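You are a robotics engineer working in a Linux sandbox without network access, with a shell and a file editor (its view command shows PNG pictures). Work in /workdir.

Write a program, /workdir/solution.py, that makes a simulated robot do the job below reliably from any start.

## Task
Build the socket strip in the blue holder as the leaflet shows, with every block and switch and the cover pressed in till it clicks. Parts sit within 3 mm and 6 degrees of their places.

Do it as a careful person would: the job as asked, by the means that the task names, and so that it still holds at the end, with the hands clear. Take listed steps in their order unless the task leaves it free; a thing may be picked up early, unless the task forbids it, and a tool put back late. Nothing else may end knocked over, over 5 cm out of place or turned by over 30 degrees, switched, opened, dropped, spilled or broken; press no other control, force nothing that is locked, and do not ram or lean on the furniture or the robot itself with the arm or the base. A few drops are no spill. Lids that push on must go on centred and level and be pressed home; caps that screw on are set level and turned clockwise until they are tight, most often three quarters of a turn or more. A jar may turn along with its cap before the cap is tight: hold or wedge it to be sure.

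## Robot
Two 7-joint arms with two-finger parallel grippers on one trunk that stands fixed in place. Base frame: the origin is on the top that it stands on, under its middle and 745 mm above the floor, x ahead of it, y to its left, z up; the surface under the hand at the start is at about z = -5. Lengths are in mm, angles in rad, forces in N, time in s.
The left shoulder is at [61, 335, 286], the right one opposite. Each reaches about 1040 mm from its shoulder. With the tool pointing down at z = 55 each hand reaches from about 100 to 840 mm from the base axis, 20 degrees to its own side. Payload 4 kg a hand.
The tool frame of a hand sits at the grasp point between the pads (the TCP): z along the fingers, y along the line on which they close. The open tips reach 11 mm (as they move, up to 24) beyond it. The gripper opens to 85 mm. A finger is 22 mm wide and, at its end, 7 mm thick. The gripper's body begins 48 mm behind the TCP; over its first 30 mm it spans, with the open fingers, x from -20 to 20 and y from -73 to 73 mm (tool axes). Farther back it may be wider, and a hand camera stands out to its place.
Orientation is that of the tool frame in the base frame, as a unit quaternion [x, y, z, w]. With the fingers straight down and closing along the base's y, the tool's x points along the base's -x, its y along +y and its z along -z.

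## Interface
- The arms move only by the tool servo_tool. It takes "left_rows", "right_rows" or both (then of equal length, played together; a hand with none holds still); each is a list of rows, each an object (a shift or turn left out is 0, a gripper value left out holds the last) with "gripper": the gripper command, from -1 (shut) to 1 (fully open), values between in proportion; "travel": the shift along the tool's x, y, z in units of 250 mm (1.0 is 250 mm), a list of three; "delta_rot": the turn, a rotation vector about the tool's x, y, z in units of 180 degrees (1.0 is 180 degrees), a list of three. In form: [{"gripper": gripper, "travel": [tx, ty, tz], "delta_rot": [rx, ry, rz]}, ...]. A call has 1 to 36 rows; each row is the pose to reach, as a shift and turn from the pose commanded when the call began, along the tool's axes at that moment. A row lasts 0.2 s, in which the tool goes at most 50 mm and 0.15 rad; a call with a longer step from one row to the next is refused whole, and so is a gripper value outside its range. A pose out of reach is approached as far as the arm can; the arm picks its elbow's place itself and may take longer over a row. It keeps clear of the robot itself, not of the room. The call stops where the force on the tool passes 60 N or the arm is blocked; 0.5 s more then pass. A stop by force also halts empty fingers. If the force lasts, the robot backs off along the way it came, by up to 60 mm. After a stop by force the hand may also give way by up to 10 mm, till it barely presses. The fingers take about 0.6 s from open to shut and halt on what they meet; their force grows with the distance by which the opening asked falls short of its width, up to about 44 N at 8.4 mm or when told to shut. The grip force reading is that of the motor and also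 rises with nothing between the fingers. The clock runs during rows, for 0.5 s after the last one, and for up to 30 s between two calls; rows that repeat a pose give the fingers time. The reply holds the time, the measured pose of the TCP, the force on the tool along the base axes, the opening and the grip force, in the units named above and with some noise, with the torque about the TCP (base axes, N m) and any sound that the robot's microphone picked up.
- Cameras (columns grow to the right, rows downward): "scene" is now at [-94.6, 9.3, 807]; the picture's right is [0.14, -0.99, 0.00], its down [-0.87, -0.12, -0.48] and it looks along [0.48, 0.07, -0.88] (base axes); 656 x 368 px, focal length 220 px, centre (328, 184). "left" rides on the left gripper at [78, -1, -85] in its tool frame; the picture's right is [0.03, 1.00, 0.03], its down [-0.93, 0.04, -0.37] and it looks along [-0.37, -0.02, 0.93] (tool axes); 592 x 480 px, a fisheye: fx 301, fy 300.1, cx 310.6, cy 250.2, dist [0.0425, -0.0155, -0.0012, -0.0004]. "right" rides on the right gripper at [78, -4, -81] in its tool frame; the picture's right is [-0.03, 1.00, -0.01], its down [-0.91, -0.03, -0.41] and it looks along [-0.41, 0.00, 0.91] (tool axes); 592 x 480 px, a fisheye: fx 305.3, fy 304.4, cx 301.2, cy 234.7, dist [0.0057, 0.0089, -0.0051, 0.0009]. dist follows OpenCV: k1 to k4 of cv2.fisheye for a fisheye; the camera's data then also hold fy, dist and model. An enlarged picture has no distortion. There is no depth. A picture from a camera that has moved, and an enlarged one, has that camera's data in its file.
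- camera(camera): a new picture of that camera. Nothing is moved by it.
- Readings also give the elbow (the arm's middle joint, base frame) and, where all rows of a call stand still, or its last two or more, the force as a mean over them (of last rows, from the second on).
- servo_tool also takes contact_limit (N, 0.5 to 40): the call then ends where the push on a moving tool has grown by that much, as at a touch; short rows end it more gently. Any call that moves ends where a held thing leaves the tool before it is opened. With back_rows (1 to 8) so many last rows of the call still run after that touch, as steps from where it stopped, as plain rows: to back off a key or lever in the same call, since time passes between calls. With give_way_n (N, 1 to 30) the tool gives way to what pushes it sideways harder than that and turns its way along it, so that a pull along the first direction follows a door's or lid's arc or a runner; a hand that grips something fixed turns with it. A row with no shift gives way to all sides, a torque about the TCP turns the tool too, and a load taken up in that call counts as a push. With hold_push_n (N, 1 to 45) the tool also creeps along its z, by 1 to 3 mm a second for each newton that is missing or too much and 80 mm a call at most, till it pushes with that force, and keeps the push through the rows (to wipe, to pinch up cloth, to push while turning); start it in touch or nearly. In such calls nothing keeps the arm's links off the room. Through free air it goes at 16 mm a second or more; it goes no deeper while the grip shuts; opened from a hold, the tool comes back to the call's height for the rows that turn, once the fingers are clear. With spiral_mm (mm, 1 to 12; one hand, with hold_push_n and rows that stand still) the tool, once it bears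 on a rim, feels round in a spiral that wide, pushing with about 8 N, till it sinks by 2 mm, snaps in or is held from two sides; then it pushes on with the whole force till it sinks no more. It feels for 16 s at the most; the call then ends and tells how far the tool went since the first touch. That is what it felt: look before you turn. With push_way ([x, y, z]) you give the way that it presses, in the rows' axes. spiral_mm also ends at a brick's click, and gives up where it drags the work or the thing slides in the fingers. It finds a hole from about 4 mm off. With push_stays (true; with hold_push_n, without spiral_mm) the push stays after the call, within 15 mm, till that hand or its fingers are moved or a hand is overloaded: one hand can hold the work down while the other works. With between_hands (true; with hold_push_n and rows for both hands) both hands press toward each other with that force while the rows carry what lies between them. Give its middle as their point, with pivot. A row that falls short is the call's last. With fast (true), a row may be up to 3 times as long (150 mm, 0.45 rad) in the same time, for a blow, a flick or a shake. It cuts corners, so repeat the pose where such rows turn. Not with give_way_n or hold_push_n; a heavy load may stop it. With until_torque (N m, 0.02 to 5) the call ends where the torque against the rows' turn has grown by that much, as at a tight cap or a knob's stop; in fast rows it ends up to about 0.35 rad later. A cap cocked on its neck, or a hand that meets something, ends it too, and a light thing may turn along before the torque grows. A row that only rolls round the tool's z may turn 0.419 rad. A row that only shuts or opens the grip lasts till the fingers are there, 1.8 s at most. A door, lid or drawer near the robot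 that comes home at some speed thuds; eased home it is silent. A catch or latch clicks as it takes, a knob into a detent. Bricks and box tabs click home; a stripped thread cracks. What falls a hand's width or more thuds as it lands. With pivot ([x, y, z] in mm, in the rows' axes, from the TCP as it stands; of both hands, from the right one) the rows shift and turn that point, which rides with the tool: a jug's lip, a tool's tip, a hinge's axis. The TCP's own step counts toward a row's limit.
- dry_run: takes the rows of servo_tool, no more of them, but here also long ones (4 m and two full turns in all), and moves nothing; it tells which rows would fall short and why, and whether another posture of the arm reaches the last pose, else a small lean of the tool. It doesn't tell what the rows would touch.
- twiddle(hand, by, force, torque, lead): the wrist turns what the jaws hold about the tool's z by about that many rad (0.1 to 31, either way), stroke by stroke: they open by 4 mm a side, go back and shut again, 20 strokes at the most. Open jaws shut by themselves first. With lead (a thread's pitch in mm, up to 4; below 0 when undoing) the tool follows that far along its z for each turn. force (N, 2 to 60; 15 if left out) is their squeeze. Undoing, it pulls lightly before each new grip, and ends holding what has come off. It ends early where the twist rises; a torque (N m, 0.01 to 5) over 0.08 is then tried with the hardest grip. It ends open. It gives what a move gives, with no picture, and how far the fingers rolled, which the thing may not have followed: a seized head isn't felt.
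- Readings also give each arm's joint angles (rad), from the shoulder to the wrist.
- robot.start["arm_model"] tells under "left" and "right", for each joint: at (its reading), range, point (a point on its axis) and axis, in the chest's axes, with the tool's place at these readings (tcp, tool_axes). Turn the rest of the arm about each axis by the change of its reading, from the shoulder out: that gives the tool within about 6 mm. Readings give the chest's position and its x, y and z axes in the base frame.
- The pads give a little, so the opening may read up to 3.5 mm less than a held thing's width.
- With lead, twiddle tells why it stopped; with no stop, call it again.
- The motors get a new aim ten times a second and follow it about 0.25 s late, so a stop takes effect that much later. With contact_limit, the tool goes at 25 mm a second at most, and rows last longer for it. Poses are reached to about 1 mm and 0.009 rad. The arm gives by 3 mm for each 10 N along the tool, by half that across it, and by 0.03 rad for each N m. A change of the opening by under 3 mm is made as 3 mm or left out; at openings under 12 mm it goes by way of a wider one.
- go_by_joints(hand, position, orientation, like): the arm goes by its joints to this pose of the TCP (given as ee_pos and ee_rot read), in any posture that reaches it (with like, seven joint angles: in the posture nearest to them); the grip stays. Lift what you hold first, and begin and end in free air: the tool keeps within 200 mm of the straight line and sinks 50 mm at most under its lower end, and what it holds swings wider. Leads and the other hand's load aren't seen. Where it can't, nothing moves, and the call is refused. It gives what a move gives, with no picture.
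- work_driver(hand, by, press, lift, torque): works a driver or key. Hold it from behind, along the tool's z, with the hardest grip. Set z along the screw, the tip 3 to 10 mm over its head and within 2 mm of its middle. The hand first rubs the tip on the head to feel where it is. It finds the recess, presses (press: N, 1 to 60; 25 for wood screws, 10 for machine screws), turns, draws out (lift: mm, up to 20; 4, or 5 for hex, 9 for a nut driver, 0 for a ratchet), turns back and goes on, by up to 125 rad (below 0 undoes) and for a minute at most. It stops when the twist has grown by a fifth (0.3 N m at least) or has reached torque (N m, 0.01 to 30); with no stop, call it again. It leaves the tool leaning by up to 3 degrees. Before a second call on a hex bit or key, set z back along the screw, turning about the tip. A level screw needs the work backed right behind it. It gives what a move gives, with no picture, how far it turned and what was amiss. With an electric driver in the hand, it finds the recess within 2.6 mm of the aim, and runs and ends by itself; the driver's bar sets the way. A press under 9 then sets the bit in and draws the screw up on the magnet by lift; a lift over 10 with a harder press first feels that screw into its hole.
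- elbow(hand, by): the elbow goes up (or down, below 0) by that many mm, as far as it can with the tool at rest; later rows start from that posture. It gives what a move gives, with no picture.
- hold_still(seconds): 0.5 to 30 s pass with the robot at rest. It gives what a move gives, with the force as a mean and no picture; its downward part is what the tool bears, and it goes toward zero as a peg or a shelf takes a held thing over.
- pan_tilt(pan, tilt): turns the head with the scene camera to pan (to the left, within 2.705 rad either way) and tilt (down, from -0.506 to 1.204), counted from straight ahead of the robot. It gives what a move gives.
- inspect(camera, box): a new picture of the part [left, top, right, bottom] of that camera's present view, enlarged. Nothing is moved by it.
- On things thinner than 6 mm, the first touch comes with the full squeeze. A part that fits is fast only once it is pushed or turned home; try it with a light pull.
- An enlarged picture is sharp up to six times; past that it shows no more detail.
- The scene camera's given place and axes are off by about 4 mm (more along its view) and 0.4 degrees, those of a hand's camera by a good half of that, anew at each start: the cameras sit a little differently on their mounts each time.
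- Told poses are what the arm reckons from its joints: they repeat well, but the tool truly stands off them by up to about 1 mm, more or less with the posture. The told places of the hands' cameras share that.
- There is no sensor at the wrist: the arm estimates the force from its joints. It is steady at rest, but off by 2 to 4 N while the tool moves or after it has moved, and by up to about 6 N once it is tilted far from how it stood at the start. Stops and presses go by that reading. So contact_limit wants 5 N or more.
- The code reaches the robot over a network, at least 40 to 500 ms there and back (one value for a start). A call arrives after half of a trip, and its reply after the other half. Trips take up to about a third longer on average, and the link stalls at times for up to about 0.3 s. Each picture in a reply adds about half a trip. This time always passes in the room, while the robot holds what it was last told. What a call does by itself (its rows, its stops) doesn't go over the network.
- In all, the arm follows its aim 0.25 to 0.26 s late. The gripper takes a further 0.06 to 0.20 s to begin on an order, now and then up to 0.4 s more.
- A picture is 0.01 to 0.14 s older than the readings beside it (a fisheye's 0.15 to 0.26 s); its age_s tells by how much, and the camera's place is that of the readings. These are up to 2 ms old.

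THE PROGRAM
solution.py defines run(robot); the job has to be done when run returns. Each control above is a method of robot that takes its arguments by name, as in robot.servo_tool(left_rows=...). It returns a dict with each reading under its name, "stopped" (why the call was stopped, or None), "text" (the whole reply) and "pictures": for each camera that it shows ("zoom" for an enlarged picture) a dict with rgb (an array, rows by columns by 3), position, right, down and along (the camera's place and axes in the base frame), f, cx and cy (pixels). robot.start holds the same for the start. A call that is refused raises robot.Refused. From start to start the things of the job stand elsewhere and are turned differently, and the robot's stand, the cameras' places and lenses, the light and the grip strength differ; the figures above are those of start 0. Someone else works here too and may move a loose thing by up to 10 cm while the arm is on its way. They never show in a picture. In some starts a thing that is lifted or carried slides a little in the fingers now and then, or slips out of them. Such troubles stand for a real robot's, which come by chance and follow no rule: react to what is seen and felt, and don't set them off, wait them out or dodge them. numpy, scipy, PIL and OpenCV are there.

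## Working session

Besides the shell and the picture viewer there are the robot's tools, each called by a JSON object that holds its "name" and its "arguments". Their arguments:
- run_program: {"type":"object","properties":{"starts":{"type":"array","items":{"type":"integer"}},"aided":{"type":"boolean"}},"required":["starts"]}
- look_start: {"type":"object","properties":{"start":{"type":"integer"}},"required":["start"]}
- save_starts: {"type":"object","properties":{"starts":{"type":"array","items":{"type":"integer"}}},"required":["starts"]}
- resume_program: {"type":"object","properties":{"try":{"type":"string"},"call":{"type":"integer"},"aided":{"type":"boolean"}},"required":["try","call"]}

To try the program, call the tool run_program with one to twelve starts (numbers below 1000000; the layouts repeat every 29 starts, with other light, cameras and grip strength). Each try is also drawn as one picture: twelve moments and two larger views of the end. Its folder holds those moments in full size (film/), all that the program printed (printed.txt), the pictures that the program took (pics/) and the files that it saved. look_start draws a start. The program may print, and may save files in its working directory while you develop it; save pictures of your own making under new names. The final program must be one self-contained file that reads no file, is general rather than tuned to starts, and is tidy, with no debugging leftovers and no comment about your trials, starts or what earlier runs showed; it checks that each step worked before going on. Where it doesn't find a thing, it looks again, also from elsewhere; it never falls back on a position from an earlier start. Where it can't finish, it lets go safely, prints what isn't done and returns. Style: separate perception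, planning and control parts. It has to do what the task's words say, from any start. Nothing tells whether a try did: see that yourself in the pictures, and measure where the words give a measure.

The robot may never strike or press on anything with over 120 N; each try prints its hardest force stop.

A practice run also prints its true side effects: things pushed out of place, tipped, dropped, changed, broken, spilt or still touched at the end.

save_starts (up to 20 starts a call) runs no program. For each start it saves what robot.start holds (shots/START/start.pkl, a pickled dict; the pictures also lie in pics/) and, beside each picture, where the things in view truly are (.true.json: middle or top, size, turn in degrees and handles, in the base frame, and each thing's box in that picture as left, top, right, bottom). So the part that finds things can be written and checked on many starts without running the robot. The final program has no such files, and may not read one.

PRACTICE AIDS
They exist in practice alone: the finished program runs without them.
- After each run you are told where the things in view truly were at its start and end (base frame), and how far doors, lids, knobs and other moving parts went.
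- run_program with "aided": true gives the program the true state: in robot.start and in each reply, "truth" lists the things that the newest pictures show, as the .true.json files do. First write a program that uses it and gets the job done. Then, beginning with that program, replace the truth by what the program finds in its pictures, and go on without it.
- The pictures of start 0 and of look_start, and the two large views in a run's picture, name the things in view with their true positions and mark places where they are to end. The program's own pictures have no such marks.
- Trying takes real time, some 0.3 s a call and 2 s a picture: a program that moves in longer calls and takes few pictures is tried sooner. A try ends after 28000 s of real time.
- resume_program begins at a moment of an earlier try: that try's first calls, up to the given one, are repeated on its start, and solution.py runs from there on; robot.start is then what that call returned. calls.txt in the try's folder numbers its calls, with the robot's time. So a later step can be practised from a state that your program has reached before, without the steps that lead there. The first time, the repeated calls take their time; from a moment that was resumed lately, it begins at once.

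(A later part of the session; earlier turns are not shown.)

```bash
cd /workdir && wc -l src/*.py && cat src/60_arm.py src/70_build.py
```

```text
    13 src/00_head.py
   191 src/10_geometry.py
   118 src/15_robot.py
   191 src/20_kit.py
   252 src/30_vision.py
   224 src/35_search.py
    48 src/38_clutter.py
   200 src/40_bench.py
    98 src/50_space.py
   248 src/55_plan.py
   141 src/60_arm.py
   309 src/70_build.py
  2033 total
# ======================================================================
# Control: one arm
# ======================================================================

TOUCH_FORCE, MOST_HELD_PUSH = 10.0, 45.0
GIVE_PER_NEWTON, MOST_GIVE = 0.3, 45.0


class Setback(Exception):
    """A step did not work out."""


class Arm:
    """Moves one arm and keeps track of its commanded pose (aim) and of its readings."""

    def __init__(self, robot, side):
        self.robot, self.side, self.chain = robot, side, Chain(side)
        self.clicked = self.calibrated = False
        self.note(robot.start)
        self.aim = self.tool
        self.optics = robot.camera(camera=side)["pictures"][side]
        self.mount = self.told_mount = self.tool.inverse() @ Lens.told_pose(self.optics)

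    def note(self, reply):
        position, rotation, joints, opening = (
            reply[f"{self.side}_{name}"] for name in ("ee_pos", "ee_rot", "joint angles", "width"))
        self.tool = Pose(position, Rotation.from_quat(rotation).as_matrix())
        self.q, self.opening = np.array(joints) * self.chain.signs, np.clip(opening, 0, FULL_OPENING + 0.5)
        self.force = reply[f"{self.side}_wrist_force"]  #dbg
        self.clicked |= any(sound in str(reply.get("heard")) for sound in ("snap", "click"))

    def play(self, poses, **options):
        """Runs one row to each pose."""
        for first in range(0, len(poses), 36):
            batch = poses[first:first + 36]
            steps = [self.aim.inverse() @ pose for pose in batch]
            rows = [{"travel": (step.p / 250).tolist(), "delta_rot": (rotvec_of(step.R) / np.pi).tolist()}
                    for step in steps]
            reply = self.robot.servo_tool(**{f"{self.side}_rows": rows}, **options)
            self.conclude(reply, batch[-1])

    def conclude(self, reply, aim):
        self.note(reply)
        self.aim = aim
        if reply["stopped"] or "out of reach" in reply["text"]:
            self.aim = self.tool
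            raise Setback(f"the {self.side} arm fell short: {reply['stopped'] or 'out of reach'}")

    def move(self, *poses, pace=18.0, **options):
        """Goes in straight lines through these poses, pace mm a row."""
        rows = []
        for a, b in zip((self.aim, *poses), poses):
            distance, angle = a.gap(b)
            steps = int(max(distance / pace, angle / 0.08)) + 1
            rows += [a.towards(b, (k + 1) / steps) for k in range(steps)]
        self.play(rows, **options)

    def feel(self, pose):
        """Goes to a pose slowly; a touch on the way is a setback."""
        self.move(pose, pace=5.0, contact_limit=TOUCH_FORCE)

    def settle(self):
        """Takes out what the arm misses its aim by."""
        pose = self.aim
        for _ in range(3):
            if np.greater(self.tool.gap(pose), (0.5, 0.004)).any():
                self.aim = pose.towards(self.tool, 0.8)
                self.play([pose, pose])

    def push(self, forces):
        """Presses straight down with one force after the other till it clicks, lets up, and tells how low the tool got."""
        self.clicked = False
        with suppress(Setback):
            for force in forces:
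                if self.clicked:
                    break
                if force > MOST_HELD_PUSH:
                    self.play([self.aim.raised((MOST_HELD_PUSH - force) * GIVE_PER_NEWTON)] * 4)
                else:
                    self.play([self.aim] * 8, hold_push_n=force, give_way_n=2.5, push_way=(-self.aim.R[2]).tolist())
                log('push', force, self.tool.p, self.force, self.clicked, np.degrees(self.tool.gap(self.aim)[1]))  #dbg
        self.aim = lowest = self.tool
        with suppress(Setback):
            self.move(lowest.raised(MOST_GIVE), pace=8.0)
        self.aim = self.tool
        return lowest

    def grope(self):
        """Feels round with what the hand holds till that sinks into a hole."""
        with suppress(Setback):
            self.play([self.aim] * 2, hold_push_n=12.0, spiral_mm=3.0, push_way=(-self.aim.R[2]).tolist())
        self.aim = self.tool

    def travel(self, q, splits=2):
        """Goes into a posture by the joints, in shorter stages where the robot refuses the whole way."""
        pose = self.chain.tool(q)
        try:
            self.conclude(self.robot.go_by_joints(hand=self.side, position=pose.p.tolist(),
                                                  orientation=Rotation.from_matrix(pose.R).as_quat().tolist(),
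                                                  like=(q * self.chain.signs).tolist()), pose)
        except self.robot.Refused:
            log('refusal', self.side, self.q, q, self.tool.p, pose.p)  #dbg
            if not splits:
                return self.move(pose)
            self.travel((self.q + q) / 2, splits - 1)
            self.travel(q, splits - 1)

    def grip(self, opening):
        rows = [{"gripper": float(2 * min(opening, FULL_OPENING) / FULL_OPENING - 1)}]
        self.note(self.robot.servo_tool(**{f"{self.side}_rows": rows}))

    def holds(self, width):
        return max(width - 3.5, 0.9) < self.opening < width + 1.5

    def picture(self, box):
        self.note(self.robot.hold_still(seconds=0.5))
        picture = self.robot.inspect(camera=self.side, box=[int(edge) for edge in box])["pictures"]["zoom"]
        self.tool = Lens.told_pose(picture) @ self.told_mount.inverse()
        fingers = [finger.grown(0.7).placed(self.tool) for finger in finger_boxes(self.opening)]
        return View(picture, self.side, self.tool, self.mount).block([*fingers, *self.chain.stand(self.q), *MAST])

    def look(self, spots, radius):
        """An enlarged view round each of the spots that the camera takes in."""
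        lens, views = Lens(self.optics, self.tool @ self.mount), []
        for spot in spots:
            if lens.within(lens.project(spot), 10):
                half = np.clip(lens.f[0] * radius / np.linalg.norm(spot - lens.camera.p), 50, 150)
                middle = np.clip(lens.project(spot), half, lens.size - half)
                views.append(self.picture([*(middle - half), *(middle + half)]))
        return views

    def calibrate(self):
        """Corrects the camera's place on the hand by its view of the open fingers."""
        self.grip(FULL_OPENING)
        pixels = Lens(self.optics, self.mount).project(pad_edges(FULL_OPENING).points * [1.5, 1.15, 1.3])
        error, share = camera_error(self.picture([*pixels.min(0) - 5, *pixels.max(0) + 5]), self.opening)
        log('cal', self.side, error, share)  #dbg
        if share > 0.5:
            self.mount, self.calibrated = self.mount.nudged(error), True


# ======================================================================
# Control: the job
# ======================================================================

SURVEY_BOX = (130, 30, 470, 330)
LIGHT_PRESS, FIRM_PRESS = (10,), (15, 28, 38, 45, 52)
MOST_SETBACKS, MOST_STEPS = 8, 30


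class Builder:
    """Builds the strip part by part, and looks before and after each move."""

    def __init__(self, robot):
        self.bench = Bench()
        self.arms = {side: Arm(robot, side) for side in SIDES}
        self.planner = Planner(self.bench, self.arms)
        self.surveys, self.views = 0, []

    def build(self):
        for arm in self.arms.values():
            with suppress(Setback):
                arm.move(arm.aim.raised(max(0.0, Clutter.TALL + 70 - arm.aim.p[2])))
        self.persist(self.survey, lambda: self.bench.base.pose)
        self.persist(self.touch_base, lambda: self.bench.touched)
        self.persist(self.read_leaflet, lambda: self.bench.order)
        for part in self.bench.order:
            self.planner.shunned.clear()
            self.persist(partial(self.advance, part), lambda: part.seated)

    def persist(self, step, done):
        """Repeats a step till its goal is met, and gives up after too many setbacks."""
        setbacks = 0
        for _ in range(MOST_STEPS):
            try:
                step()
            except Setback as setback:
                log('SETBACK', setback)  #dbg
                setbacks += 1
                if setbacks == MOST_SETBACKS:
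                    raise setback
                self.raise_hands()
                self.bench.in_doubt = True
            if done():
                return
        raise Setback("no headway")

    def advance(self, part):
        """Does the next thing that a part needs on its way into the strip."""
        log('--', part)  #dbg
        if part.entered:
            self.press(part)
        elif self.bench.in_doubt or not part.pose:
            self.survey()
            if not part.pose:
                raise Setback(f"the {part} is nowhere to be seen")
        elif part.hides_its_top():
            self.examine(part)
        else:
            self.carry(part)

    def withdraw(self):
        self.raise_hands()
        for side in SIDES * 2:
            with suppress(Setback):
                self.park(self.arms[side])

    # Getting about

    def raise_hands(self):
        for arm in self.arms.values():
            with suppress(Setback):
                self.rise(arm)

    def rise(self, arm):
        above = lifted(arm.aim, self.bench.table_z)
        if above.gap(arm.aim)[0] > 1:
            arm.move(above)

    def steer(self, arm, q, load=None):
        way = self.planner.space(arm.side, other_q=self.planner.other(arm.side).q).way(arm.q, q, arm.opening, load)
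        try:
            if way is None:
                raise Setback(f"no free way for the {arm.side} arm")
            for stop in way:
                arm.travel(stop)
        except Setback:
            self.planner.shun(arm.side, q)
            raise

    def park(self, arm):
        if not self.planner.is_waiting(arm):
            self.steer(arm, self.planner.waiting[arm.side])

    def go(self, side, q, load=None):
        """Brings an arm into a posture once the other has made room, and returns it."""
        try:
            self.park(self.planner.other(side))
        except Setback:
            self.park(self.arms[side])
            self.park(self.planner.other(side))
        self.steer(self.arms[side], q, load)
        return self.arms[side]

    # Looking

    def survey(self):
        """Looks over the whole table, each time from other places, and finds what is on it."""
        self.views, shift = [], turn(EZ * 2.4 * self.surveys)[:2, 0] * (60 if self.surveys else 0)
        self.surveys += 1
        for side, stations in STATIONS.items():
            for q in (self.planner.station(side, eye + shift, target, yaw) for eye, target, yaw in stations):
                with suppress(Setback):
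                    if q is not None:
                        arm, other = self.go(side, q), self.planner.other(side)
                        if not arm.calibrated:
                            arm.calibrate()
                        self.views.append(arm.picture(SURVEY_BOX).block(other.chain.solids(other.q)))
        keep('survey', self.views, self.bench)  #dbg
        self.take_stock()

    def take_stock(self):
        if not self.bench.take_stock(self.views):
            raise Setback("the holder, the rack or the leaflet is not in sight")
        for view in self.views:
            self.arms[view.side].mount = view.tool.inverse() @ view.camera
        log('bench', round(self.bench.scale * 100, 2), self.bench.table_z, [(str(t), t.pose and t.pose.p.round(1).tolist()) for t in self.bench.kit])  #dbg

    def touch_base(self):
        """Feels the true height of the base, and corrects the survey by it."""
        base = self.bench.base
        self.bench.level(self.bear_on(base, base.pose, 12, LIGHT_PRESS)[0] + PAD_GIVE)
        self.take_stock()

    def look_from(self, point, sights, radius):
        """Views of a point from one of some offsets."""
        outlook = self.planner.outlook(point, sights)
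        if not outlook:
            return []
        arm = self.go(*outlook)
        self.planner.shun(*outlook)
        arm.grip(FULL_OPENING)
        return arm.look([point], radius)

    def read_leaflet(self):
        leaflet = self.bench.leaflet.pose
        sights = sights_round(leaflet.R[:, 2], (0, 25, -25), (45, 30), (300, 380))
        for view in self.look_from(leaflet(np.mean(LEAFLET_SWITCH_SPOTS, 0)), sights, 75):
            keep('leaflet', [view], leaflet)  #dbg
            colours = read_leaflet(view, leaflet)
            if colours:
                return self.bench.assign_seats(colours)
        raise Setback("the leaflet cannot be read")

    def examine(self, part):
        """Looks at the ends of a lying block till it has seen the top."""
        views = []
        for end in (part.pose.R[:, 2], -part.pose.R[:, 2]):
            if not part.examined:
                views += self.look_from(part.pose.p, sights_round(end, (25, -25, 45, -45), (45, 35), (230, 300)), 40)
                if views:
                    self.confirm(part, views)
        part.examined = True

    def confirm(self, part, views):
        if not self.bench.confirm(part, views):
            raise Setback(f"the {part} is not where it was")

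    def sight_base(self, arm, part, leave, hold):
        """Measures the base from above a seat, past the held part, and returns the seat's pose."""
        seat = self.bench.base.pose.inverse() @ leave.pose
        if part is self.bench.cover:
            arm.move(self.planner.aside(leave))
        views = arm.look(leave.pose(part.shape.spots()), 60)
        if not self.bench.confirm_base(views, [box.placed(arm.tool @ hold.inverse()) for box in part.shape.solids]):
            raise Setback("the base is not where it was")
        return self.bench.base.pose @ seat

    def check_hold(self, arm, part, grasp):
        """The tool's pose in the frame of the part as that now sits in the fingers."""
        pose = arm.tool @ grasp.hold.inverse()
        hold = arm.holds(grasp.width) and fit_hold(arm.look(pose(part.shape.spots()), 34), part.shape, grasp.hold)
        if not hold:
            raise Setback(f"the {part} has slipped")
        return hold

    # Handling

    def carry(self, part):
        """Takes a part and leaves it in its seat, or on the table in a pose that is nearer to that."""
        route = self.planner.route(part)
        if not route:
            raise Setback(f"no way to bring the {part} to its seat")
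        take, leave = route[:2]
        grasp, arm = take.grasp, self.go(take.grasp.side, take.q)
        arm.grip(max(grasp.opening, 45))
        self.confirm(part, arm.look(part.pose(part.shape.spots()), 40))
        if np.greater(part.pose.gap(take.pose), (6, 0.15)).any():
            return
        tool, load = part.pose @ grasp.hold, grasp.hold.local(part.shape.body.surface(12))
        self.pick(arm, part, take, tool)
        origin, part.pose = part.pose, None
        try:
            self.rise(arm)
            self.go(arm.side, leave.q, load)
            hold = self.check_hold(arm, part, grasp)
            (self.insert if leave.into_seat else self.set_down)(arm, part, leave, hold)
        except Setback:
            self.planner.shun(arm.side, leave.q)
            self.put_back(arm, take, tool, load)
            part.pose = origin
            raise
        part.pose, part.entered = arm.tool @ hold.inverse() if leave.into_seat else leave.pose, leave.into_seat
        arm.grip(grasp.opening)
        self.rise(arm)

    def pick(self, arm, part, take, tool):
        arm.grip(take.grasp.opening)
        try:
            self.lower(arm, tool)
            arm.grip(0)
            log('grip', take.grasp.width, arm.opening)  #dbg
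            if not arm.holds(take.grasp.width):
                raise Setback(f"the fingers missed the {part}")
        except Setback:
            self.planner.shun(arm.side, take.q)
            arm.grip(take.grasp.opening)
            raise

    def lower(self, arm, tool):
        arm.move(lifted(tool, self.bench.table_z), tool.raised(35))
        arm.feel(tool)
        arm.settle()

    def set_down(self, arm, part, leave, hold):
        tool = leave.pose @ hold
        if self.planner.lowest(leave.grasp, tool, [0.0]) is None:
            raise Setback(f"no room to set the {part} down")
        self.lower(arm, tool.raised(3))
        arm.move(tool.raised(-0.5), pace=2.0)

    def insert(self, arm, part, leave, hold):
        """Lowers a part into its seat as far as the fingers have room."""
        tool = self.sight_base(arm, part, leave, hold) @ hold
        rim = entry_height(part, self.bench.scale)
        height = self.planner.lowest(leave.grasp, tool, np.arange(rim - ENTRY_DEPTHS.get(part.kind, 7.0), rim - 2.4, 0.5))
        if height is None:
            raise Setback(f"no room to put the {part} in")
        self.lower(arm, tool.raised(rim + 3))
        arm.move(tool.raised(height), pace=2.0)
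        log('insert', rim, height, arm.tool.p - tool.p)  #dbg
        if arm.tool.p[2] - tool.p[2] > rim - 0.2 * (rim - height):
            arm.grope()
            log('groped', arm.tool.p - tool.p)  #dbg
        if arm.tool.p[2] - tool.p[2] > rim - 0.2 * (rim - height):
            raise Setback(f"the {part} does not go in")

    def put_back(self, arm, take, tool, load):
        """Returns what is still in the fingers to where it was taken."""
        with suppress(Setback):
            self.rise(arm)
            if arm.opening > 0.9:
                self.steer(arm, take.q, load)
                self.lower(arm, tool)
        with suppress(Setback):
            if arm.opening > 0.9 and arm.tool.p[2] > tool.p[2] + 35:
                arm.feel(arm.aim.raised(self.bench.table_z + 12 - arm.aim(FINGERTIPS)[2]))
        arm.grip(max(take.grasp.opening, arm.opening + 6))

    def bear_on(self, thing, pose, height, forces):
        """Presses on a thing with the fingertips from a height above its pose.

        Tells how far above that pose the thing then stood, and whether it clicked."""
        plan = self.planner.press(thing, pose)
        if not plan:
            raise Setback(f"no way to press on the {thing}")
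        arm, tool = self.go(plan.grasp.side, plan.q), pose @ plan.grasp.hold
        self.planner.shun(arm.side, plan.q)
        arm.grip(plan.grasp.width)
        self.lower(arm, tool.raised(height))
        proud = arm.push(forces).p[2] - tool.p[2]
        log('proud', proud, 'from', tool.p)  #dbg
        self.rise(arm)
        return proud, arm.clicked

    def press(self, part):
        """Presses a part home, harder and harder till it clicks; a rail only has to lie on the floor of its slot."""
        seat, rim = self.bench.base.pose @ part.seat, entry_height(part, self.bench.scale)
        for last_try in (False, False, True):
            proud, clicked = self.bear_on(part, seat, *((5, LIGHT_PRESS) if part in self.bench.rails else (rim + 2, FIRM_PRESS)))
            if proud < -4:
                break
            if proud < 2 + clicked and (clicked or last_try or part is not self.bench.cover):
                part.pose, part.seated = seat, True
                return
        part.entered = False
        raise Setback(f"the {part} does not go home")


def run(robot):
    robot = Spy(robot)  #dbg
    builder = Builder(robot)
    robot.builder = builder  #dbg
    try:
        builder.build()
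    except (Setback, robot.Refused) as trouble:
        print(f"Stopped: {trouble}.")
    builder.withdraw()
    missing = [str(part) for part in builder.bench.parts if not part.seated]
    print(f"Not done: {', '.join(missing)}." if missing else "The socket strip is built.")
```

```bash
cd /workdir && cat dev/exp_press.py dev/ed.py dev/build.py dev/prelude.py; ls; ls runs 2>/dev/null | tail -30
```

```text
def run(robot):
    side = min(SIDES, key=lambda s: robot.start[f'{s}_ee_pos'][2])
    arm = Arm(robot, side); p0 = arm.tool.p.copy(); way = (-arm.tool.R[2]).tolist()
    def show(tag, r):
        t = min(r['truth'], key=lambda t: np.linalg.norm(np.array(t['centre'])[:2] - arm.tool(FINGERTIPS)[:2]) + 99 * ('rail' in t['name']))
        print(tag, (np.array(r[f'{side}_ee_pos']) - p0).round(1), r[f'{side}_wrist_force'], t['name'][:6], t['centre'], t['tilt'], r.get('heard'), r['stopped'])
    show('start', robot.camera(camera=side))
    def call(f, offs, **kw):
        r = robot.servo_tool(**{f'{side}_rows': [{'travel': (np.array([*o, 0.]) @ arm.tool.R / 250).tolist()} for o in offs]}, hold_push_n=f, push_way=way, **kw)
        show(f'{f} {offs[-1]}', r); return r.get('heard')
    for f in (15, 28, 38):
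        if call(f, [(0, 0)] * 8, give_way_n=2.5): return
    for o in [(1.5, 0), (1.5, 0), (-3, 0), (-1.5, 0), (-1.5, 0), (3, 0), (0, 1.5), (0, 1.5), (0, -3), (0, -1.5), (0, -1.5)]:
        if call(38, [o, o]): return
def sub(f,a,b,n=1):
    p='/workdir/src/'+[x for x in __import__('os').listdir('/workdir/src') if x.startswith(f)][0]; s=open(p).read()
    assert s.count(a)>=1,(f,a)
    assert n==0 or s.count(a)==n,(f,a,s.count(a))
    open(p,'w').write(s.replace(a,b))
def between(f,a,b,new):
    p='/workdir/src/'+[x for x in __import__('os').listdir('/workdir/src') if x.startswith(f)][0]; s=open(p).read()
    i=s.index(a); j=s.index(b,i+1) if b else len(s)
    open(p,'w').write(s[:i]+new+s[j:])
import glob,sys,re
s=''.join(open(f).read() for f in sorted(glob.glob('/workdir/src/*.py')))
if 'final' in sys.argv: s=''.join(l for l in s.splitlines(True) if not l.rstrip().endswith('#dbg'))
else: s+=open('/workdir/dev/prelude.py').read()+''.join(open(a).read() for a in sys.argv[1:])
compile(s,'s','exec'); open('/workdir/solution.py','w').write(s); print(len(s.splitlines()),'lines')

import pickle, time, traceback, zlib
np.set_printoptions(precision=2, suppress=True, linewidth=200, legacy='1.25')
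_T = [0.0, time.time(), 0, []]
def log(*a):
    with open('log.txt', 'a') as f:
        print(f'[{_T[0]:.0f} {time.time()-_T[1]:.0f} c{Spy.n}]', *[round(float(x), 2) if isinstance(x, (float, np.floating)) else x for x in a], file=f)
def _flat(o):
    if type(o).__name__ in ('View', 'Pose', 'Box', 'Edges', 'Shape', 'Thing'):
        d = {k: _flat(x) for k, x in o.__dict__.items() if k not in ('tones', 'bare', 'paints', 'slopes', 'softened')}
        if 'rgb' in d: d['rgb'] = d['rgb'].astype(np.uint8); d['depths'] = d['depths'].astype(np.float16)
        return dict(d, __c=type(o).__name__)
    if type(o).__name__ == 'Bench':
        return dict(scale=o.scale, table_z=o.table_z, things=[(_flat(t.pose), _flat(t.seat), t.examined, t.entered, t.seated) for t in [o.leaflet] + o.kit])
    if isinstance(o, dict): return {k: _flat(x) for k, x in o.items()}
    if isinstance(o, (list, tuple)): return [_flat(x) for x in o]
    return o
def keep(name, views, extra):
    _T[2] += 1; log('keep', f'k{_T[2]:03d}{name}')
    pickle.dump(_flat(dict(views=views, extra=extra, truth=_T[3])), open(f'k{_T[2]:03d}{name}.pkl', 'wb'))
class Spy:
    n = 0
    def __init__(s, r): s.r = r; s.start = r.start; s.Refused = r.Refused
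    def __getattr__(s, k):
        def f(**kw):
            try: r = getattr(s.r, k)(**kw)
            except s.r.Refused as e: log('REFUSED', k, e); raise
            Spy.n += 1; _T[0] = r.get('time', _T[0])
            if r.get('stopped') or r.get('heard'): log('EVENT', k, str(r.get('stopped'))[:150], r.get('heard'))
            if k == 'inspect' and r.get('truth'):
                _T[3] = r['truth']
            return r
        return f
data
dev
pics
runs
shots
solution.py
src
start0
tab.py
014_start4
014_start5
014_start6
014_start7
014_start8
014_start9
015_start0
015_start5
015_start7
016_start0
017_start0
018_start0
019_start0
020_start0
020_start1
020_start3
020_start4
020_start5
020_start7
022_start1
022_start10
022_start11
022_start2
022_start3
022_start4
022_start6
022_start7
022_start8
022_start9
023_start7
```

```bash
cd /workdir && cat src/00_head.py src/10_geometry.py src/15_robot.py src/20_kit.py
```

```text
"""Builds the socket strip in the blue holder as its leaflet shows."""

from contextlib import suppress
from copy import copy
from functools import cached_property, lru_cache, partial
from heapq import heappop, heappush
from itertools import count, permutations, product

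import cv2
import numpy as np
from scipy.ndimage import label, map_coordinates
from scipy.spatial.transform import Rotation

# ======================================================================
# Geometry
# ======================================================================

EX, EY, EZ = np.eye(3)
QUARTER = np.pi / 2


def unit(v):
    v = np.asarray(v, float)
    return v / (np.linalg.norm(v, axis=-1, keepdims=True) + 1e-12)


def turn(rotvec):
    return cv2.Rodrigues(np.asarray(rotvec, float))[0]


def rotvec_of(matrix):
    return Rotation.from_matrix(matrix).as_rotvec()


def heading(v):
    return np.arctan2(v[1], v[0])


def wrapped(angle):
    return (angle + np.pi) % (2 * np.pi) - np.pi


def swing(a, b):
    """The least turn that brings the direction a to b."""
    axis = np.cross(a, b)
    return turn(unit(axis) * np.arctan2(np.linalg.norm(axis), np.dot(a, b)))


def grid(xs, ys, zs):
    return np.stack(np.meshgrid(xs, ys, zs, indexing="ij"), -1).astype(float)


def sides_of(half):
    """Outward direction and both ends for each side of a level rectangle round the origin."""
    for out, along in ((EX, EY), (-EX, EY), (EY, EX), (-EY, EX)):
        middle, arm = out * abs(out[:2] @ half), along * abs(along[:2] @ half)
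        yield out, middle - arm, middle + arm


class Pose:
    """A rigid frame: origin p, axes in the columns of R."""

    def __init__(self, p=(0, 0, 0), R=np.eye(3)):
        self.p, self.R = np.array(p, float), np.array(R, float)

    def __matmul__(self, other):
        return Pose(self.p + self.R @ other.p, self.R @ other.R)

    def __call__(self, points):
        return np.asarray(points, float) @ self.R.T + self.p

    def local(self, points):
        return (np.asarray(points, float) - self.p) @ self.R

    def inverse(self):
        return Pose(-self.R.T @ self.p, self.R.T)

    def moved(self, shift):
        return Pose(self.p + shift, self.R)

    def raised(self, height):
        return self.moved(EZ * height)

    def turned(self, rotvec, about=None):
        about = self.p if about is None else about
        R = turn(rotvec)
        return Pose(about + R @ (self.p - about), R @ self.R)

    def nudged(self, x):
        """Shifted by x[:3] and turned by x[3:6], both in its own axes."""
        return self @ Pose(x[:3], turn(x[3:6]))

    def towards(self, other, share):
        step = self.inverse() @ other
        return self @ Pose(step.p * share, turn(rotvec_of(step.R) * share))

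    def gap(self, other):
        """Distance and angle to another pose."""
        return np.linalg.norm(other.p - self.p), np.linalg.norm(rotvec_of(self.R.T @ other.R))


class Box:
    """A solid box round the origin of a pose, padded all round by a radius."""

    def __init__(self, pose, half, radius=0.0):
        self.pose, self.half, self.radius = pose, np.array(half, float), radius

    @classmethod
    def between(cls, low, high):
        low, high = np.array(low, float), np.array(high, float)
        return cls(Pose((low + high) / 2), np.abs(high - low) / 2)

    @classmethod
    def capsule(cls, a, b, radius):
        way = np.subtract(b, a)
        return cls(Pose(a + way / 2, swing(EZ, unit(way))), EZ * np.linalg.norm(way) / 2, radius)

    def grown(self, margin):
        return Box(self.pose, np.maximum(self.half + margin, 0), self.radius)

    def scaled(self, scale):
        return Box(Pose(self.pose.p * scale, self.pose.R), self.half * scale)

    def placed(self, frame):
        return Box(frame @ self.pose, self.half, self.radius)

    def corners(self):
        return self.pose(np.array(list(product((-1, 1), repeat=3))) * (self.half + self.radius))

    def surface(self, step):
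        points = grid(*[np.linspace(-h, h, int(np.ceil(2 * h / step)) + 1) for h in self.half]).reshape(-1, 3)
        return self.pose(points[(np.abs(points) > self.half - 1e-6).any(1)])

    def distance(self, points):
        d = np.abs(self.pose.local(points)) - self.half
        return np.linalg.norm(np.maximum(d, 0), axis=-1) + np.minimum(d.max(-1), 0) - self.radius

    def entry(self, eye, ways):
        """After what multiple of each way a ray from the eye enters the box; infinite where it misses."""
        start, half = self.pose.local(eye), self.half + self.radius
        ways = ways @ self.pose.R + 1e-9
        a, b = (-half - start) / ways, (half - start) / ways
        enter, leave = np.minimum(a, b).max(-1), np.maximum(a, b).min(-1)
        return np.where((enter < leave) & (leave > 0), enter, np.inf)

    def hides(self, eye, points):
        return self.entry(eye, points - eye) < 1


class Edges:
    """Points along the edges of a model. Each has its edge's direction, the normals of the two faces
    that meet there and, where that is known, the direction in which the brighter side lies."""

    def __init__(self, rows=np.zeros((0, 5, 3))):
        self.rows = rows
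        self.points, self.tangents, self.face_a, self.face_b, self.bright = rows.transpose(1, 0, 2)

    @classmethod
    def line(cls, a, b, step, faces=(EZ, EZ), bright=(0, 0, 0)):
        a, b = np.array(a, float), np.array(b, float)
        count = max(1, int(round(np.linalg.norm(b - a) / step)))
        rows = np.tile(np.array([a, unit(b - a), *faces, bright], float), (count, 1, 1))
        rows[:, 0] += (np.arange(count)[:, None] + 0.5) / count * (b - a)
        return cls(rows)

    @classmethod
    def rectangle(cls, centre, half, step, bright=0):
        """A level rectangle; bright is 1 where the outside is the brighter side, -1 for the inside."""
        return cls.join(cls.line(a + centre, b + centre, step, bright=out * bright) for out, a, b in sides_of(half))

    @classmethod
    def rim(cls, z, half, step, slopes):
        """A level rectangle between two rings of faces whose normals rise at these angles."""
        return cls.join(cls.line(a + EZ * z, b + EZ * z, step, [out * np.cos(s) + EZ * np.sin(s) for s in slopes])
                        for out, a, b in sides_of(half))

    @classmethod
    def circle(cls, centre, radius, bright=0, raised=False):
        outs = [turn(EZ * angle)[:, 0] for angle in np.linspace(0, 2 * np.pi, 16, endpoint=False)]
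        return cls(np.array([[centre + out * radius, np.cross(EZ, out), EZ, out if raised else EZ, out * bright]
                             for out in outs]))

    @classmethod
    def join(cls, many):
        return cls(np.concatenate([edges.rows for edges in many]))

    def __getitem__(self, which):
        return Edges(self.rows[which])

    def __len__(self):
        return len(self.rows)

    def placed(self, pose, scale=1.0):
        rows = self.rows @ pose.R.T
        rows[:, 0] = (rows[:, 0] + pose.p) * scale
        return Edges(rows)

    def facing(self, eye):
        """Which points face an eye; what is only drawn on a face must not be seen edge-on."""
        sight = unit(eye - self.points)
        front = np.maximum((sight * self.face_a).sum(1), (sight * self.face_b).sum(1))
        return front > 0.2 * (self.face_a == self.face_b).all(1)


# ======================================================================
# Models: the robot
# ======================================================================

SIDES = ("left", "right")
UPPER_ARM, FOREARM, WRIST_TO_TCP = 420.8, 314.3, 309.5
JOINT_LOW = np.array([-2.9, -2.0, -2.9, 0.3, -2.8, -1.9, -2.8])
JOINT_HIGH = np.array([2.9, 2.0, 2.9, 2.5, 2.8, 1.9, 2.8])
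JOINT_LEVERS = np.array([400, 400, 300, 400, 200, 330, 120])
FULL_OPENING = 85.0
PAD_HALF_WIDTH, PAD_THICKNESS, PAD_LENGTH, PAD_RUBBER = 11.0, 6.57, 37.5, 1.41
PAD_GIVE = 0.3
FINGERTIPS = np.array([0, 0, 24.0])
FINGERS_DOWN = np.diag([1.0, -1.0, -1.0])
MAST = [Box.capsule((0, 0, 0), (0, 0, 55), 54), Box.between((-60, -28, 80), (73, 28, 108)),
        Box.capsule((-5, 0, 105), (-135, 0, 740), 22)]


def tip_reach(opening):
    """How far the fingertips stand beyond the TCP; they swing on links 57 mm long."""
    return np.sqrt(57.15 ** 2 - (opening / 2 - 5) ** 2) - 32.8


def finger_boxes(opening):
    """Both fingers with their linkage, in the tool's frame."""
    half, tip = opening / 2, tip_reach(opening)
    pieces = [(PAD_HALF_WIDTH, half, half + PAD_THICKNESS, tip - PAD_LENGTH, tip),
              (8, half + PAD_THICKNESS, half + 14, tip - 22, tip - 3),
              (10, half + PAD_THICKNESS, half + 21, tip - 40, tip - 22),
              (20, half, half + 34, tip - 62, tip - 41),
              (20, half, 64 + opening / 9, -95, -48 + opening / 8),
              (20, 0, half, -95, -48)]
    return [Box.between((-x, side * y0, z0), (x, side * y1, z1))
            for x, y0, y1, z0, z1 in pieces for side in (1, -1)]


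def pad_edges(opening):
    """The edges of the finger pads as the hand's own camera sees them, in the tool's frame."""
    tip, x, lines = tip_reach(opening - 0.4), PAD_HALF_WIDTH, []
    for side in (1, -1):
        inner, seam, outer = side * (opening / 2 + np.array([0, PAD_RUBBER, PAD_THICKNESS]))
        lines += [((x, seam, tip - 35), (x, seam, tip - 6), EY * side),
                  ((x, outer, tip - 35), (x, outer, tip - 6), EY * 0),
                  ((-x, inner, tip - 34), (-x, inner, tip - 6), -EX),
                  ((x, inner + side, tip - PAD_LENGTH), (x, outer - side, tip - PAD_LENGTH), EZ),
                  ((-7, inner, tip), (7, inner, tip), EZ)]
    return Edges.join(Edges.line(a, b, 1.0, (-EZ, -EZ), bright) for a, b, bright in lines)


@lru_cache(maxsize=None)
def hand_balls(opening):
    """The hand and wrist as balls (x, y, z, radius) in the tool's frame."""
    boxes = finger_boxes(opening)
    fine = np.concatenate([box.surface(7) for box in boxes[:4]])
    coarse = np.concatenate([box.surface(20) for box in boxes[4:]])
    body = [(0, 0, -90, 46), (0, 0, -130, 48), (0, 0, -180, 48), (0, 0, -245, 48), (0, 0, -310, 58),
            (85, 0, -95, 31), (55, 0, -120, 30), (-40, 0, -97, 30), (50, 25, -152, 40), (50, -25, -152, 40)]
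    return np.concatenate([as_balls(fine, 0), as_balls(coarse, 2), body])


def as_balls(points, radius):
    return np.column_stack([points, np.full(len(points), float(radius))])


class Chain:
    """The kinematics of one arm. Joint values times signs are the robot's own readings."""

    def __init__(self, side):
        sign = 1 if side == "left" else -1
        self.shoulder = np.array([60.0, 330.0 * sign, 285.8])
        self.signs = np.array([-sign, 1, sign, 1, sign, 1, sign])
        foot = self.shoulder * [1, 1, 0]
        self.column = [Box(Pose(foot - 10 * EZ), (51, 51, 10)), Box.capsule(foot, self.shoulder, 48)]

    def links(self, q):
        """Elbow, wrist and tool pose."""
        upper = turn(EZ * q[0]) @ turn(EY * q[1])
        fore = upper @ turn(EZ * q[2]) @ turn(EY * q[3])
        hand = fore @ turn(EZ * q[4]) @ turn(EY * q[5]) @ turn(EZ * (q[6] + np.pi))
        elbow = self.shoulder + UPPER_ARM * upper[:, 2]
        wrist = elbow + FOREARM * fore[:, 2]
        return elbow, wrist, Pose(wrist + WRIST_TO_TCP * hand[:, 2], hand)

    def tool(self, q):
        return self.links(q)[2]

    def stand(self, q):
        """Foot plate, column and upper arm as solids."""
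        return [*self.column, Box.capsule(self.shoulder, self.links(q)[0], 62)]

    def solids(self, q):
        elbow, wrist, tool = self.links(q)
        return self.stand(q) + [Box.capsule(elbow, wrist, 60), Box.capsule(wrist, tool.p, 60),
                                Box.between((-60, -75, -180), (110, 75, 24)).placed(tool)]

    def posture(self, tool, bend):
        """The elbow-up posture for a tool pose with the wrist bent either way (1, -1), if in reach."""
        way = tool.p - WRIST_TO_TCP * tool.R[:, 2] - self.shoulder
        span = np.linalg.norm(way)
        elbow = np.arccos(np.clip((span ** 2 - UPPER_ARM ** 2 - FOREARM ** 2) / (2 * UPPER_ARM * FOREARM), -1, 1))
        lift = np.arccos(way[2] / span) - np.arctan2(FOREARM * np.sin(elbow), UPPER_ARM + FOREARM * np.cos(elbow))
        rest = (turn(EZ * heading(way)) @ turn(EY * (lift + elbow))).T @ tool.R
        roll, pitch = heading(bend * rest[:, 2]), bend * np.arccos(np.clip(rest[2, 2], -1, 1))
        twist = heading(-(turn(EZ * roll) @ turn(EY * pitch)).T @ rest[:, 0])
        q = np.array([heading(way), lift, 0, elbow, roll, pitch, twist])
        return q if (q > JOINT_LOW).all() and (q < JOINT_HIGH).all() else None

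    def with_tips_at(self, q, point):
        """The posture q with shoulder and elbow reset so that the fingertips come near a point."""
        q, free = q.copy(), [0, 1, 3]
        for _ in range(8):
            here = self.tool(q)(FINGERTIPS)
            slopes = np.array([self.tool(q + 1e-3 * step)(FINGERTIPS) - here for step in np.eye(7)[free]]) / 1e-3
            q[free] += np.clip(np.linalg.solve(slopes @ slopes.T + 400 * np.eye(3), slopes @ (point - here)), -0.3, 0.3)
            q[free] = np.clip(q, JOINT_LOW, JOINT_HIGH)[free]
        return q


# ======================================================================
# Models: the kit (nominal sizes in mm; its true scale is measured)
# ======================================================================

SWITCH_COLOURS = ("red", "yellow", "green", "blue")
POCKETS = ("mains", "fuse", "breaker", "lamp") + ("switch", "outlet") * 4 + ("charger",)
FOOTPRINTS = {"mains": (22, 30), "fuse": (12, 28), "breaker": (18, 18), "lamp": (12, 12),
              "switch": (15, 24), "outlet": (38, 32), "charger": (20, 24)}
BODY_PAINTS = {"mains": "black", "fuse": "brown", "breaker": "grey", "lamp": "orange",
               "switch": "black", "outlet": "cream", "charger": "purple"}
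KEY_PAINTS = {**BODY_PAINTS, "breaker": "red", "outlet": "white"}
KNOBS = {"breaker": (5, 5, 2.7), "switch": (6.5, 10.9, 2.7)}
BLOCK_TOP, CHAMFER, POCKET_WALL = 17.0, 1.1, 4.6
RAIL_HALF, COVER_HALF, RACK_HALF = (130, 1, 10), (182.8, 29.1, 16.5), (144.8, 34.1, 6.1)
DECK_HALF, HOLDER_HALF = (179.7, 26.05), (204.7, 40.8)
SLOT_Y, RACK_SLOT_Y, RACK_RAIL_Z = 22.2, 17.1, 7.5

# Heights in the base's frame, whose origin is the middle of its deck.
RIM_Z, FLOOR_Z, LIP_Z, HOLDER_Z, TABLE_Z = 1.41, -10.4, -10.4, -9.06, -18.3

LEAFLET_HALF_WIDTH, LEAFLET_HEIGHT, LEAFLET_LEAN = 213.5, 302.0, np.radians(30)
LEAFLET_SWITCH_SPOTS = [(45, y, 0) for y in (-95, -118, -141.5, -165)]

# Hue (degrees) with its tolerance, range of saturation, range of brightness against the table's.
PAINTS = {"red": (357, 13, 0.3, 1, 0.5, 9), "yellow": (54, 10, 0.35, 1, 0.6, 9),
          "green": (137, 18, 0.3, 1, 0.4, 9), "blue": (222, 18, 0.3, 1, 0.4, 9),
          "purple": (265, 13, 0.25, 1, 0.4, 9), "orange": (20, 13, 0.33, 1, 0.9, 9),
          "brown": (11, 17, 0.18, 1, 0.25, 1.2), "wood": (32, 13, 0.3, 1, 0.5, 9),
          "cream": (52, 30, 0.09, 0.4, 0.6, 9), "black": (0, 180, 0, 0.25, 0, 0.65),
          "grey": (0, 180, 0, 0.13, 0.55, 1.8), "white": (0, 180, 0, 0.24, 1.2, 9)}


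class Shape:
    """What a thing looks like (edges, marks, dabs of paint) and the room it takes (solids, body first).

    A dab is a point, the normal of its face and the name of a paint."""

    def __init__(self, solids, edges, dabs=(), marks=(), scale=1.0):
        self.nominal = solids, edges, dabs, marks
        self.solids = [box.scaled(scale) for box in solids]
        self.body, self.half = self.solids[0], self.solids[0].half
        self.marks = Edges.join([Edges(), *marks]).placed(Pose(), scale)
        self.edges = Edges.join([*edges, *marks]).placed(Pose(), scale)
        self.dabs = np.array([[*np.multiply(point, scale), *normal, list(PAINTS).index(paint)]
                              for point, normal, paint in dabs]).reshape(-1, 7)

    def at_scale(self, scale):
        return Shape(*self.nominal, scale)

    def spots(self):
        """The places to look at: the middle of a block, and several along a long thing."""
        return np.outer((-1, -0.45, 0.45, 1) if self.half[0] > 40 else [0], EX * self.half[0])

    def offsets(self):
        """How far from its middle a hand may take or press the thing."""
        return (0, 30, -30, 60, -60, 90, -90) if self.half[0] > 40 else (0,)

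    def in_sight(self, view, pose, points):
        seen, eye = view.shows(pose(points)), pose.local(view.camera.p)
        for box in self.solids:
            seen &= ~box.grown(-np.minimum(CHAMFER, box.half / 2)).hides(eye, points)
        return seen

    def edges_in(self, view, pose, edges=None):
        edges = self.edges if edges is None else edges
        return edges[edges.facing(pose.local(view.camera.p)) & self.in_sight(view, pose, edges.points)]

    def dabs_in(self, view, pose):
        points, normals = self.dabs[:, :3], self.dabs[:, 3:6]
        facing = (unit(pose.local(view.camera.p) - points) * normals).sum(1) > 0.25
        return self.dabs[facing & self.in_sight(view, pose, points)]


def pocket_middles():
    pitches = np.array([FOOTPRINTS[kind][0] + POCKET_WALL for kind in POCKETS])
    return np.cumsum(pitches) - pitches / 2 - pitches.sum() / 2


def pocket_outlines(z, margin):
    return [Edges.rectangle((x, 0, z), np.array(FOOTPRINTS[kind]) / 2 + margin, 3, bright=1)
            for x, kind in zip(pocket_middles(), POCKETS)]


def upright_edges(half, step):
    return [Edges.line(np.multiply(half, (x, y, -1)), np.multiply(half, (x, y, 1)), step, (EX * x, EY * y))
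            for x, y in product((1, -1), repeat=2)]


def rocker_edges():
    """The outline of a switch's rocker, which dips in its middle."""
    edges = [Edges.rim(BLOCK_TOP, (5.6, 10), 2, (0, 0))]
    for x, y in product((1, -1), repeat=2):
        corner = (5.6 * x, 10 * y, BLOCK_TOP + 2.4)
        edges += [Edges.line(corner, (5.6 * x, 0, BLOCK_TOP + 1.4), 2, (EZ, EX * x)),
                  Edges.line(corner, (0, *corner[1:]), 2, (EZ, EY * y))]
    return edges


def block_marks(kind, half):
    """The details that tell a block's top from its foot."""
    top = EZ * BLOCK_TOP
    marks = {
        "mains": [Edges.circle(top + EY * y, radius, bright) for y in (4.4, -4.4)
                  for radius, bright in ((5.3, 1), (1.4, -1))],
        "fuse": [Edges.rectangle(top, (0.75, 8), 1.5, bright=1)],
        "breaker": [Edges.circle(top + EZ * 2.6, 4.9, raised=True)],
        "lamp": [Edges.circle(top + EZ * 1.3, 3.7, raised=True)],
        "switch": [Edges.rim(4, half[:2], 3, (0, 0))],
        "outlet": [Edges.circle(top + EY * y, 2.6, bright=1) for y in (9.9, -9.9)],
        "charger": [Edges.rectangle(top + EX * x, (1.6, 4.5), 1.5, bright=1) for x in (4.2, -4.2)],
    }[kind]
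    contact = Edges.rectangle((0, 0, 0), (3, 5.5), 1.5)
    return marks + [contact.placed(Pose((0, side * half[1], -3.5), turn(-EX * side * QUARTER)))
                    for side in (1, -1) if kind != "lamp"]


def block_dabs(kind, colour, half):
    dabs = []
    for axis, side in product(range(3), (1, -1)):
        normal = np.eye(3)[axis] * side
        for a, b in product((-0.55, 0.55), repeat=2):
            point = np.insert([a, b], axis, side) * half
            paint = "white" if kind == "outlet" and normal[2] > 0 else BODY_PAINTS[kind]
            dabs.append((point, normal, colour if colour and point[2] > 4 else paint))
        if kind == "breaker":
            dabs += [(EZ * (BLOCK_TOP + 1.7) + normal * (3, 3, 1), normal, "red")] * 3
    return dabs


def block_shape(kind, colour):
    half = np.array([*np.divide(FOOTPRINTS[kind], 2), BLOCK_TOP])
    edges = upright_edges(half - EZ * CHAMFER, 2)
    for end in (-1, 1):
        edges += [Edges.rim(end * (BLOCK_TOP - CHAMFER), half[:2], 2, (0, end * QUARTER / 2)),
                  Edges.rim(end * BLOCK_TOP, half[:2] - CHAMFER, 2, (end * QUARTER / 2, end * QUARTER))]
    if kind == "switch":
        edges[-1:] = rocker_edges()
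    solids = [Box(Pose(), half)] + ([Box(Pose(EZ * BLOCK_TOP), KNOBS[kind])] if kind in KNOBS else [])
    return Shape(solids, edges, block_dabs(kind, colour, half), block_marks(kind, half))


def base_shape():
    edges = pocket_outlines(0.3, 0.35) + pocket_outlines(RIM_Z, 1.45)
    edges += [Edges.rectangle(EZ * 0, DECK_HALF, 4, bright=-1), Edges.rectangle(EZ * HOLDER_Z, HOLDER_HALF, 2)]
    edges += [Edges.rectangle((0, y, -0.9), (130.7, 1.35), 6, bright=1) for y in (SLOT_Y, -SLOT_Y)]
    dabs = [(point, EZ, "blue") for point in Edges.rectangle(EZ * HOLDER_Z, (198, 36.5), 25).points]
    solids = [Box(Pose(EZ * (TABLE_Z + top) / 2), (*half, (top - TABLE_Z) / 2))
              for half, top in ((DECK_HALF, 0), (HOLDER_HALF, HOLDER_Z))]
    return Shape(solids, edges, dabs)


def assembly_shape(members):
    """Several shapes, each with its pose, as one."""
    return Shape([box.placed(pose) for shape, pose in members for box in shape.solids],
                 [shape.edges.placed(pose) for shape, pose in members])


def cover_shape():
    *half, top = COVER_HALF
    edges = [Edges.rectangle(EZ * top, half, 3, bright=-1), Edges.rim(-top, half, 6, (0, -QUARTER))]
    dabs = [((x, y, top), EZ, "white") for x, y in product(pocket_middles(), (23, -23))]
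    dabs += [((x, 0, top), EZ, "black") for x in pocket_middles()]
    return Shape([Box(Pose(), COVER_HALF)], edges, dabs, pocket_outlines(top, 0.7))


def rail_shape():
    *half, top = RAIL_HALF
    ends = [Edges.line((x, -0.7, top), (x, 0.7, top), 0.2) for x in (half[0], -half[0])]
    edges = [Edges.rim(top, half, 4, (0, QUARTER)), *upright_edges(RAIL_HALF, 2), *ends]
    return Shape([Box(Pose(), RAIL_HALF)], edges)


def rack_shape():
    *half, top = RACK_HALF
    dabs = [((x, y, top), EZ, "wood") for x, y in product(np.linspace(-138, 138, 12), (28, -28))]
    edges = [Edges.rectangle(EZ * top, half, 4), Edges.rim(-top, half, 4, (0, -QUARTER))]
    return Shape([Box(Pose(), RACK_HALF)], edges, dabs)


def leaflet_shape():
    """Origin in the middle of its foot, x up the sheet, z out of its face."""
    w, h = LEAFLET_HALF_WIDTH, LEAFLET_HEIGHT
    edges = [Edges.rectangle((h / 2, 0, 0), (h / 2, w), 6)]
    edges += [Edges.line((x, -w + 9, 0), (x, w - 9, 0), 12) for x in (7, 95, 183.5, 272)]
    edges += [Edges.line((95, y, 0), (272, y, 0), 8) for y in (-204.5, -102, 0, 102, 204.5)]
    edges += [Edges.line((7, y, 0), (95, y, 0), 8) for y in (-204.5, -51, 102, 204.5)]
    prop = Box.between((0, -w, 0), (h * 0.85, w, 60)).placed(Pose().turned(-2 * LEAFLET_LEAN * EY, EX * h))
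    dabs = [(point, EZ, "grey") for point in grid((15, 80, 170), np.linspace(-195, 195, 8), [0]).reshape(-1, 3)]
    return Shape([Box.between((0, -w, -40), (h, w, 0)), prop], edges, dabs)
```

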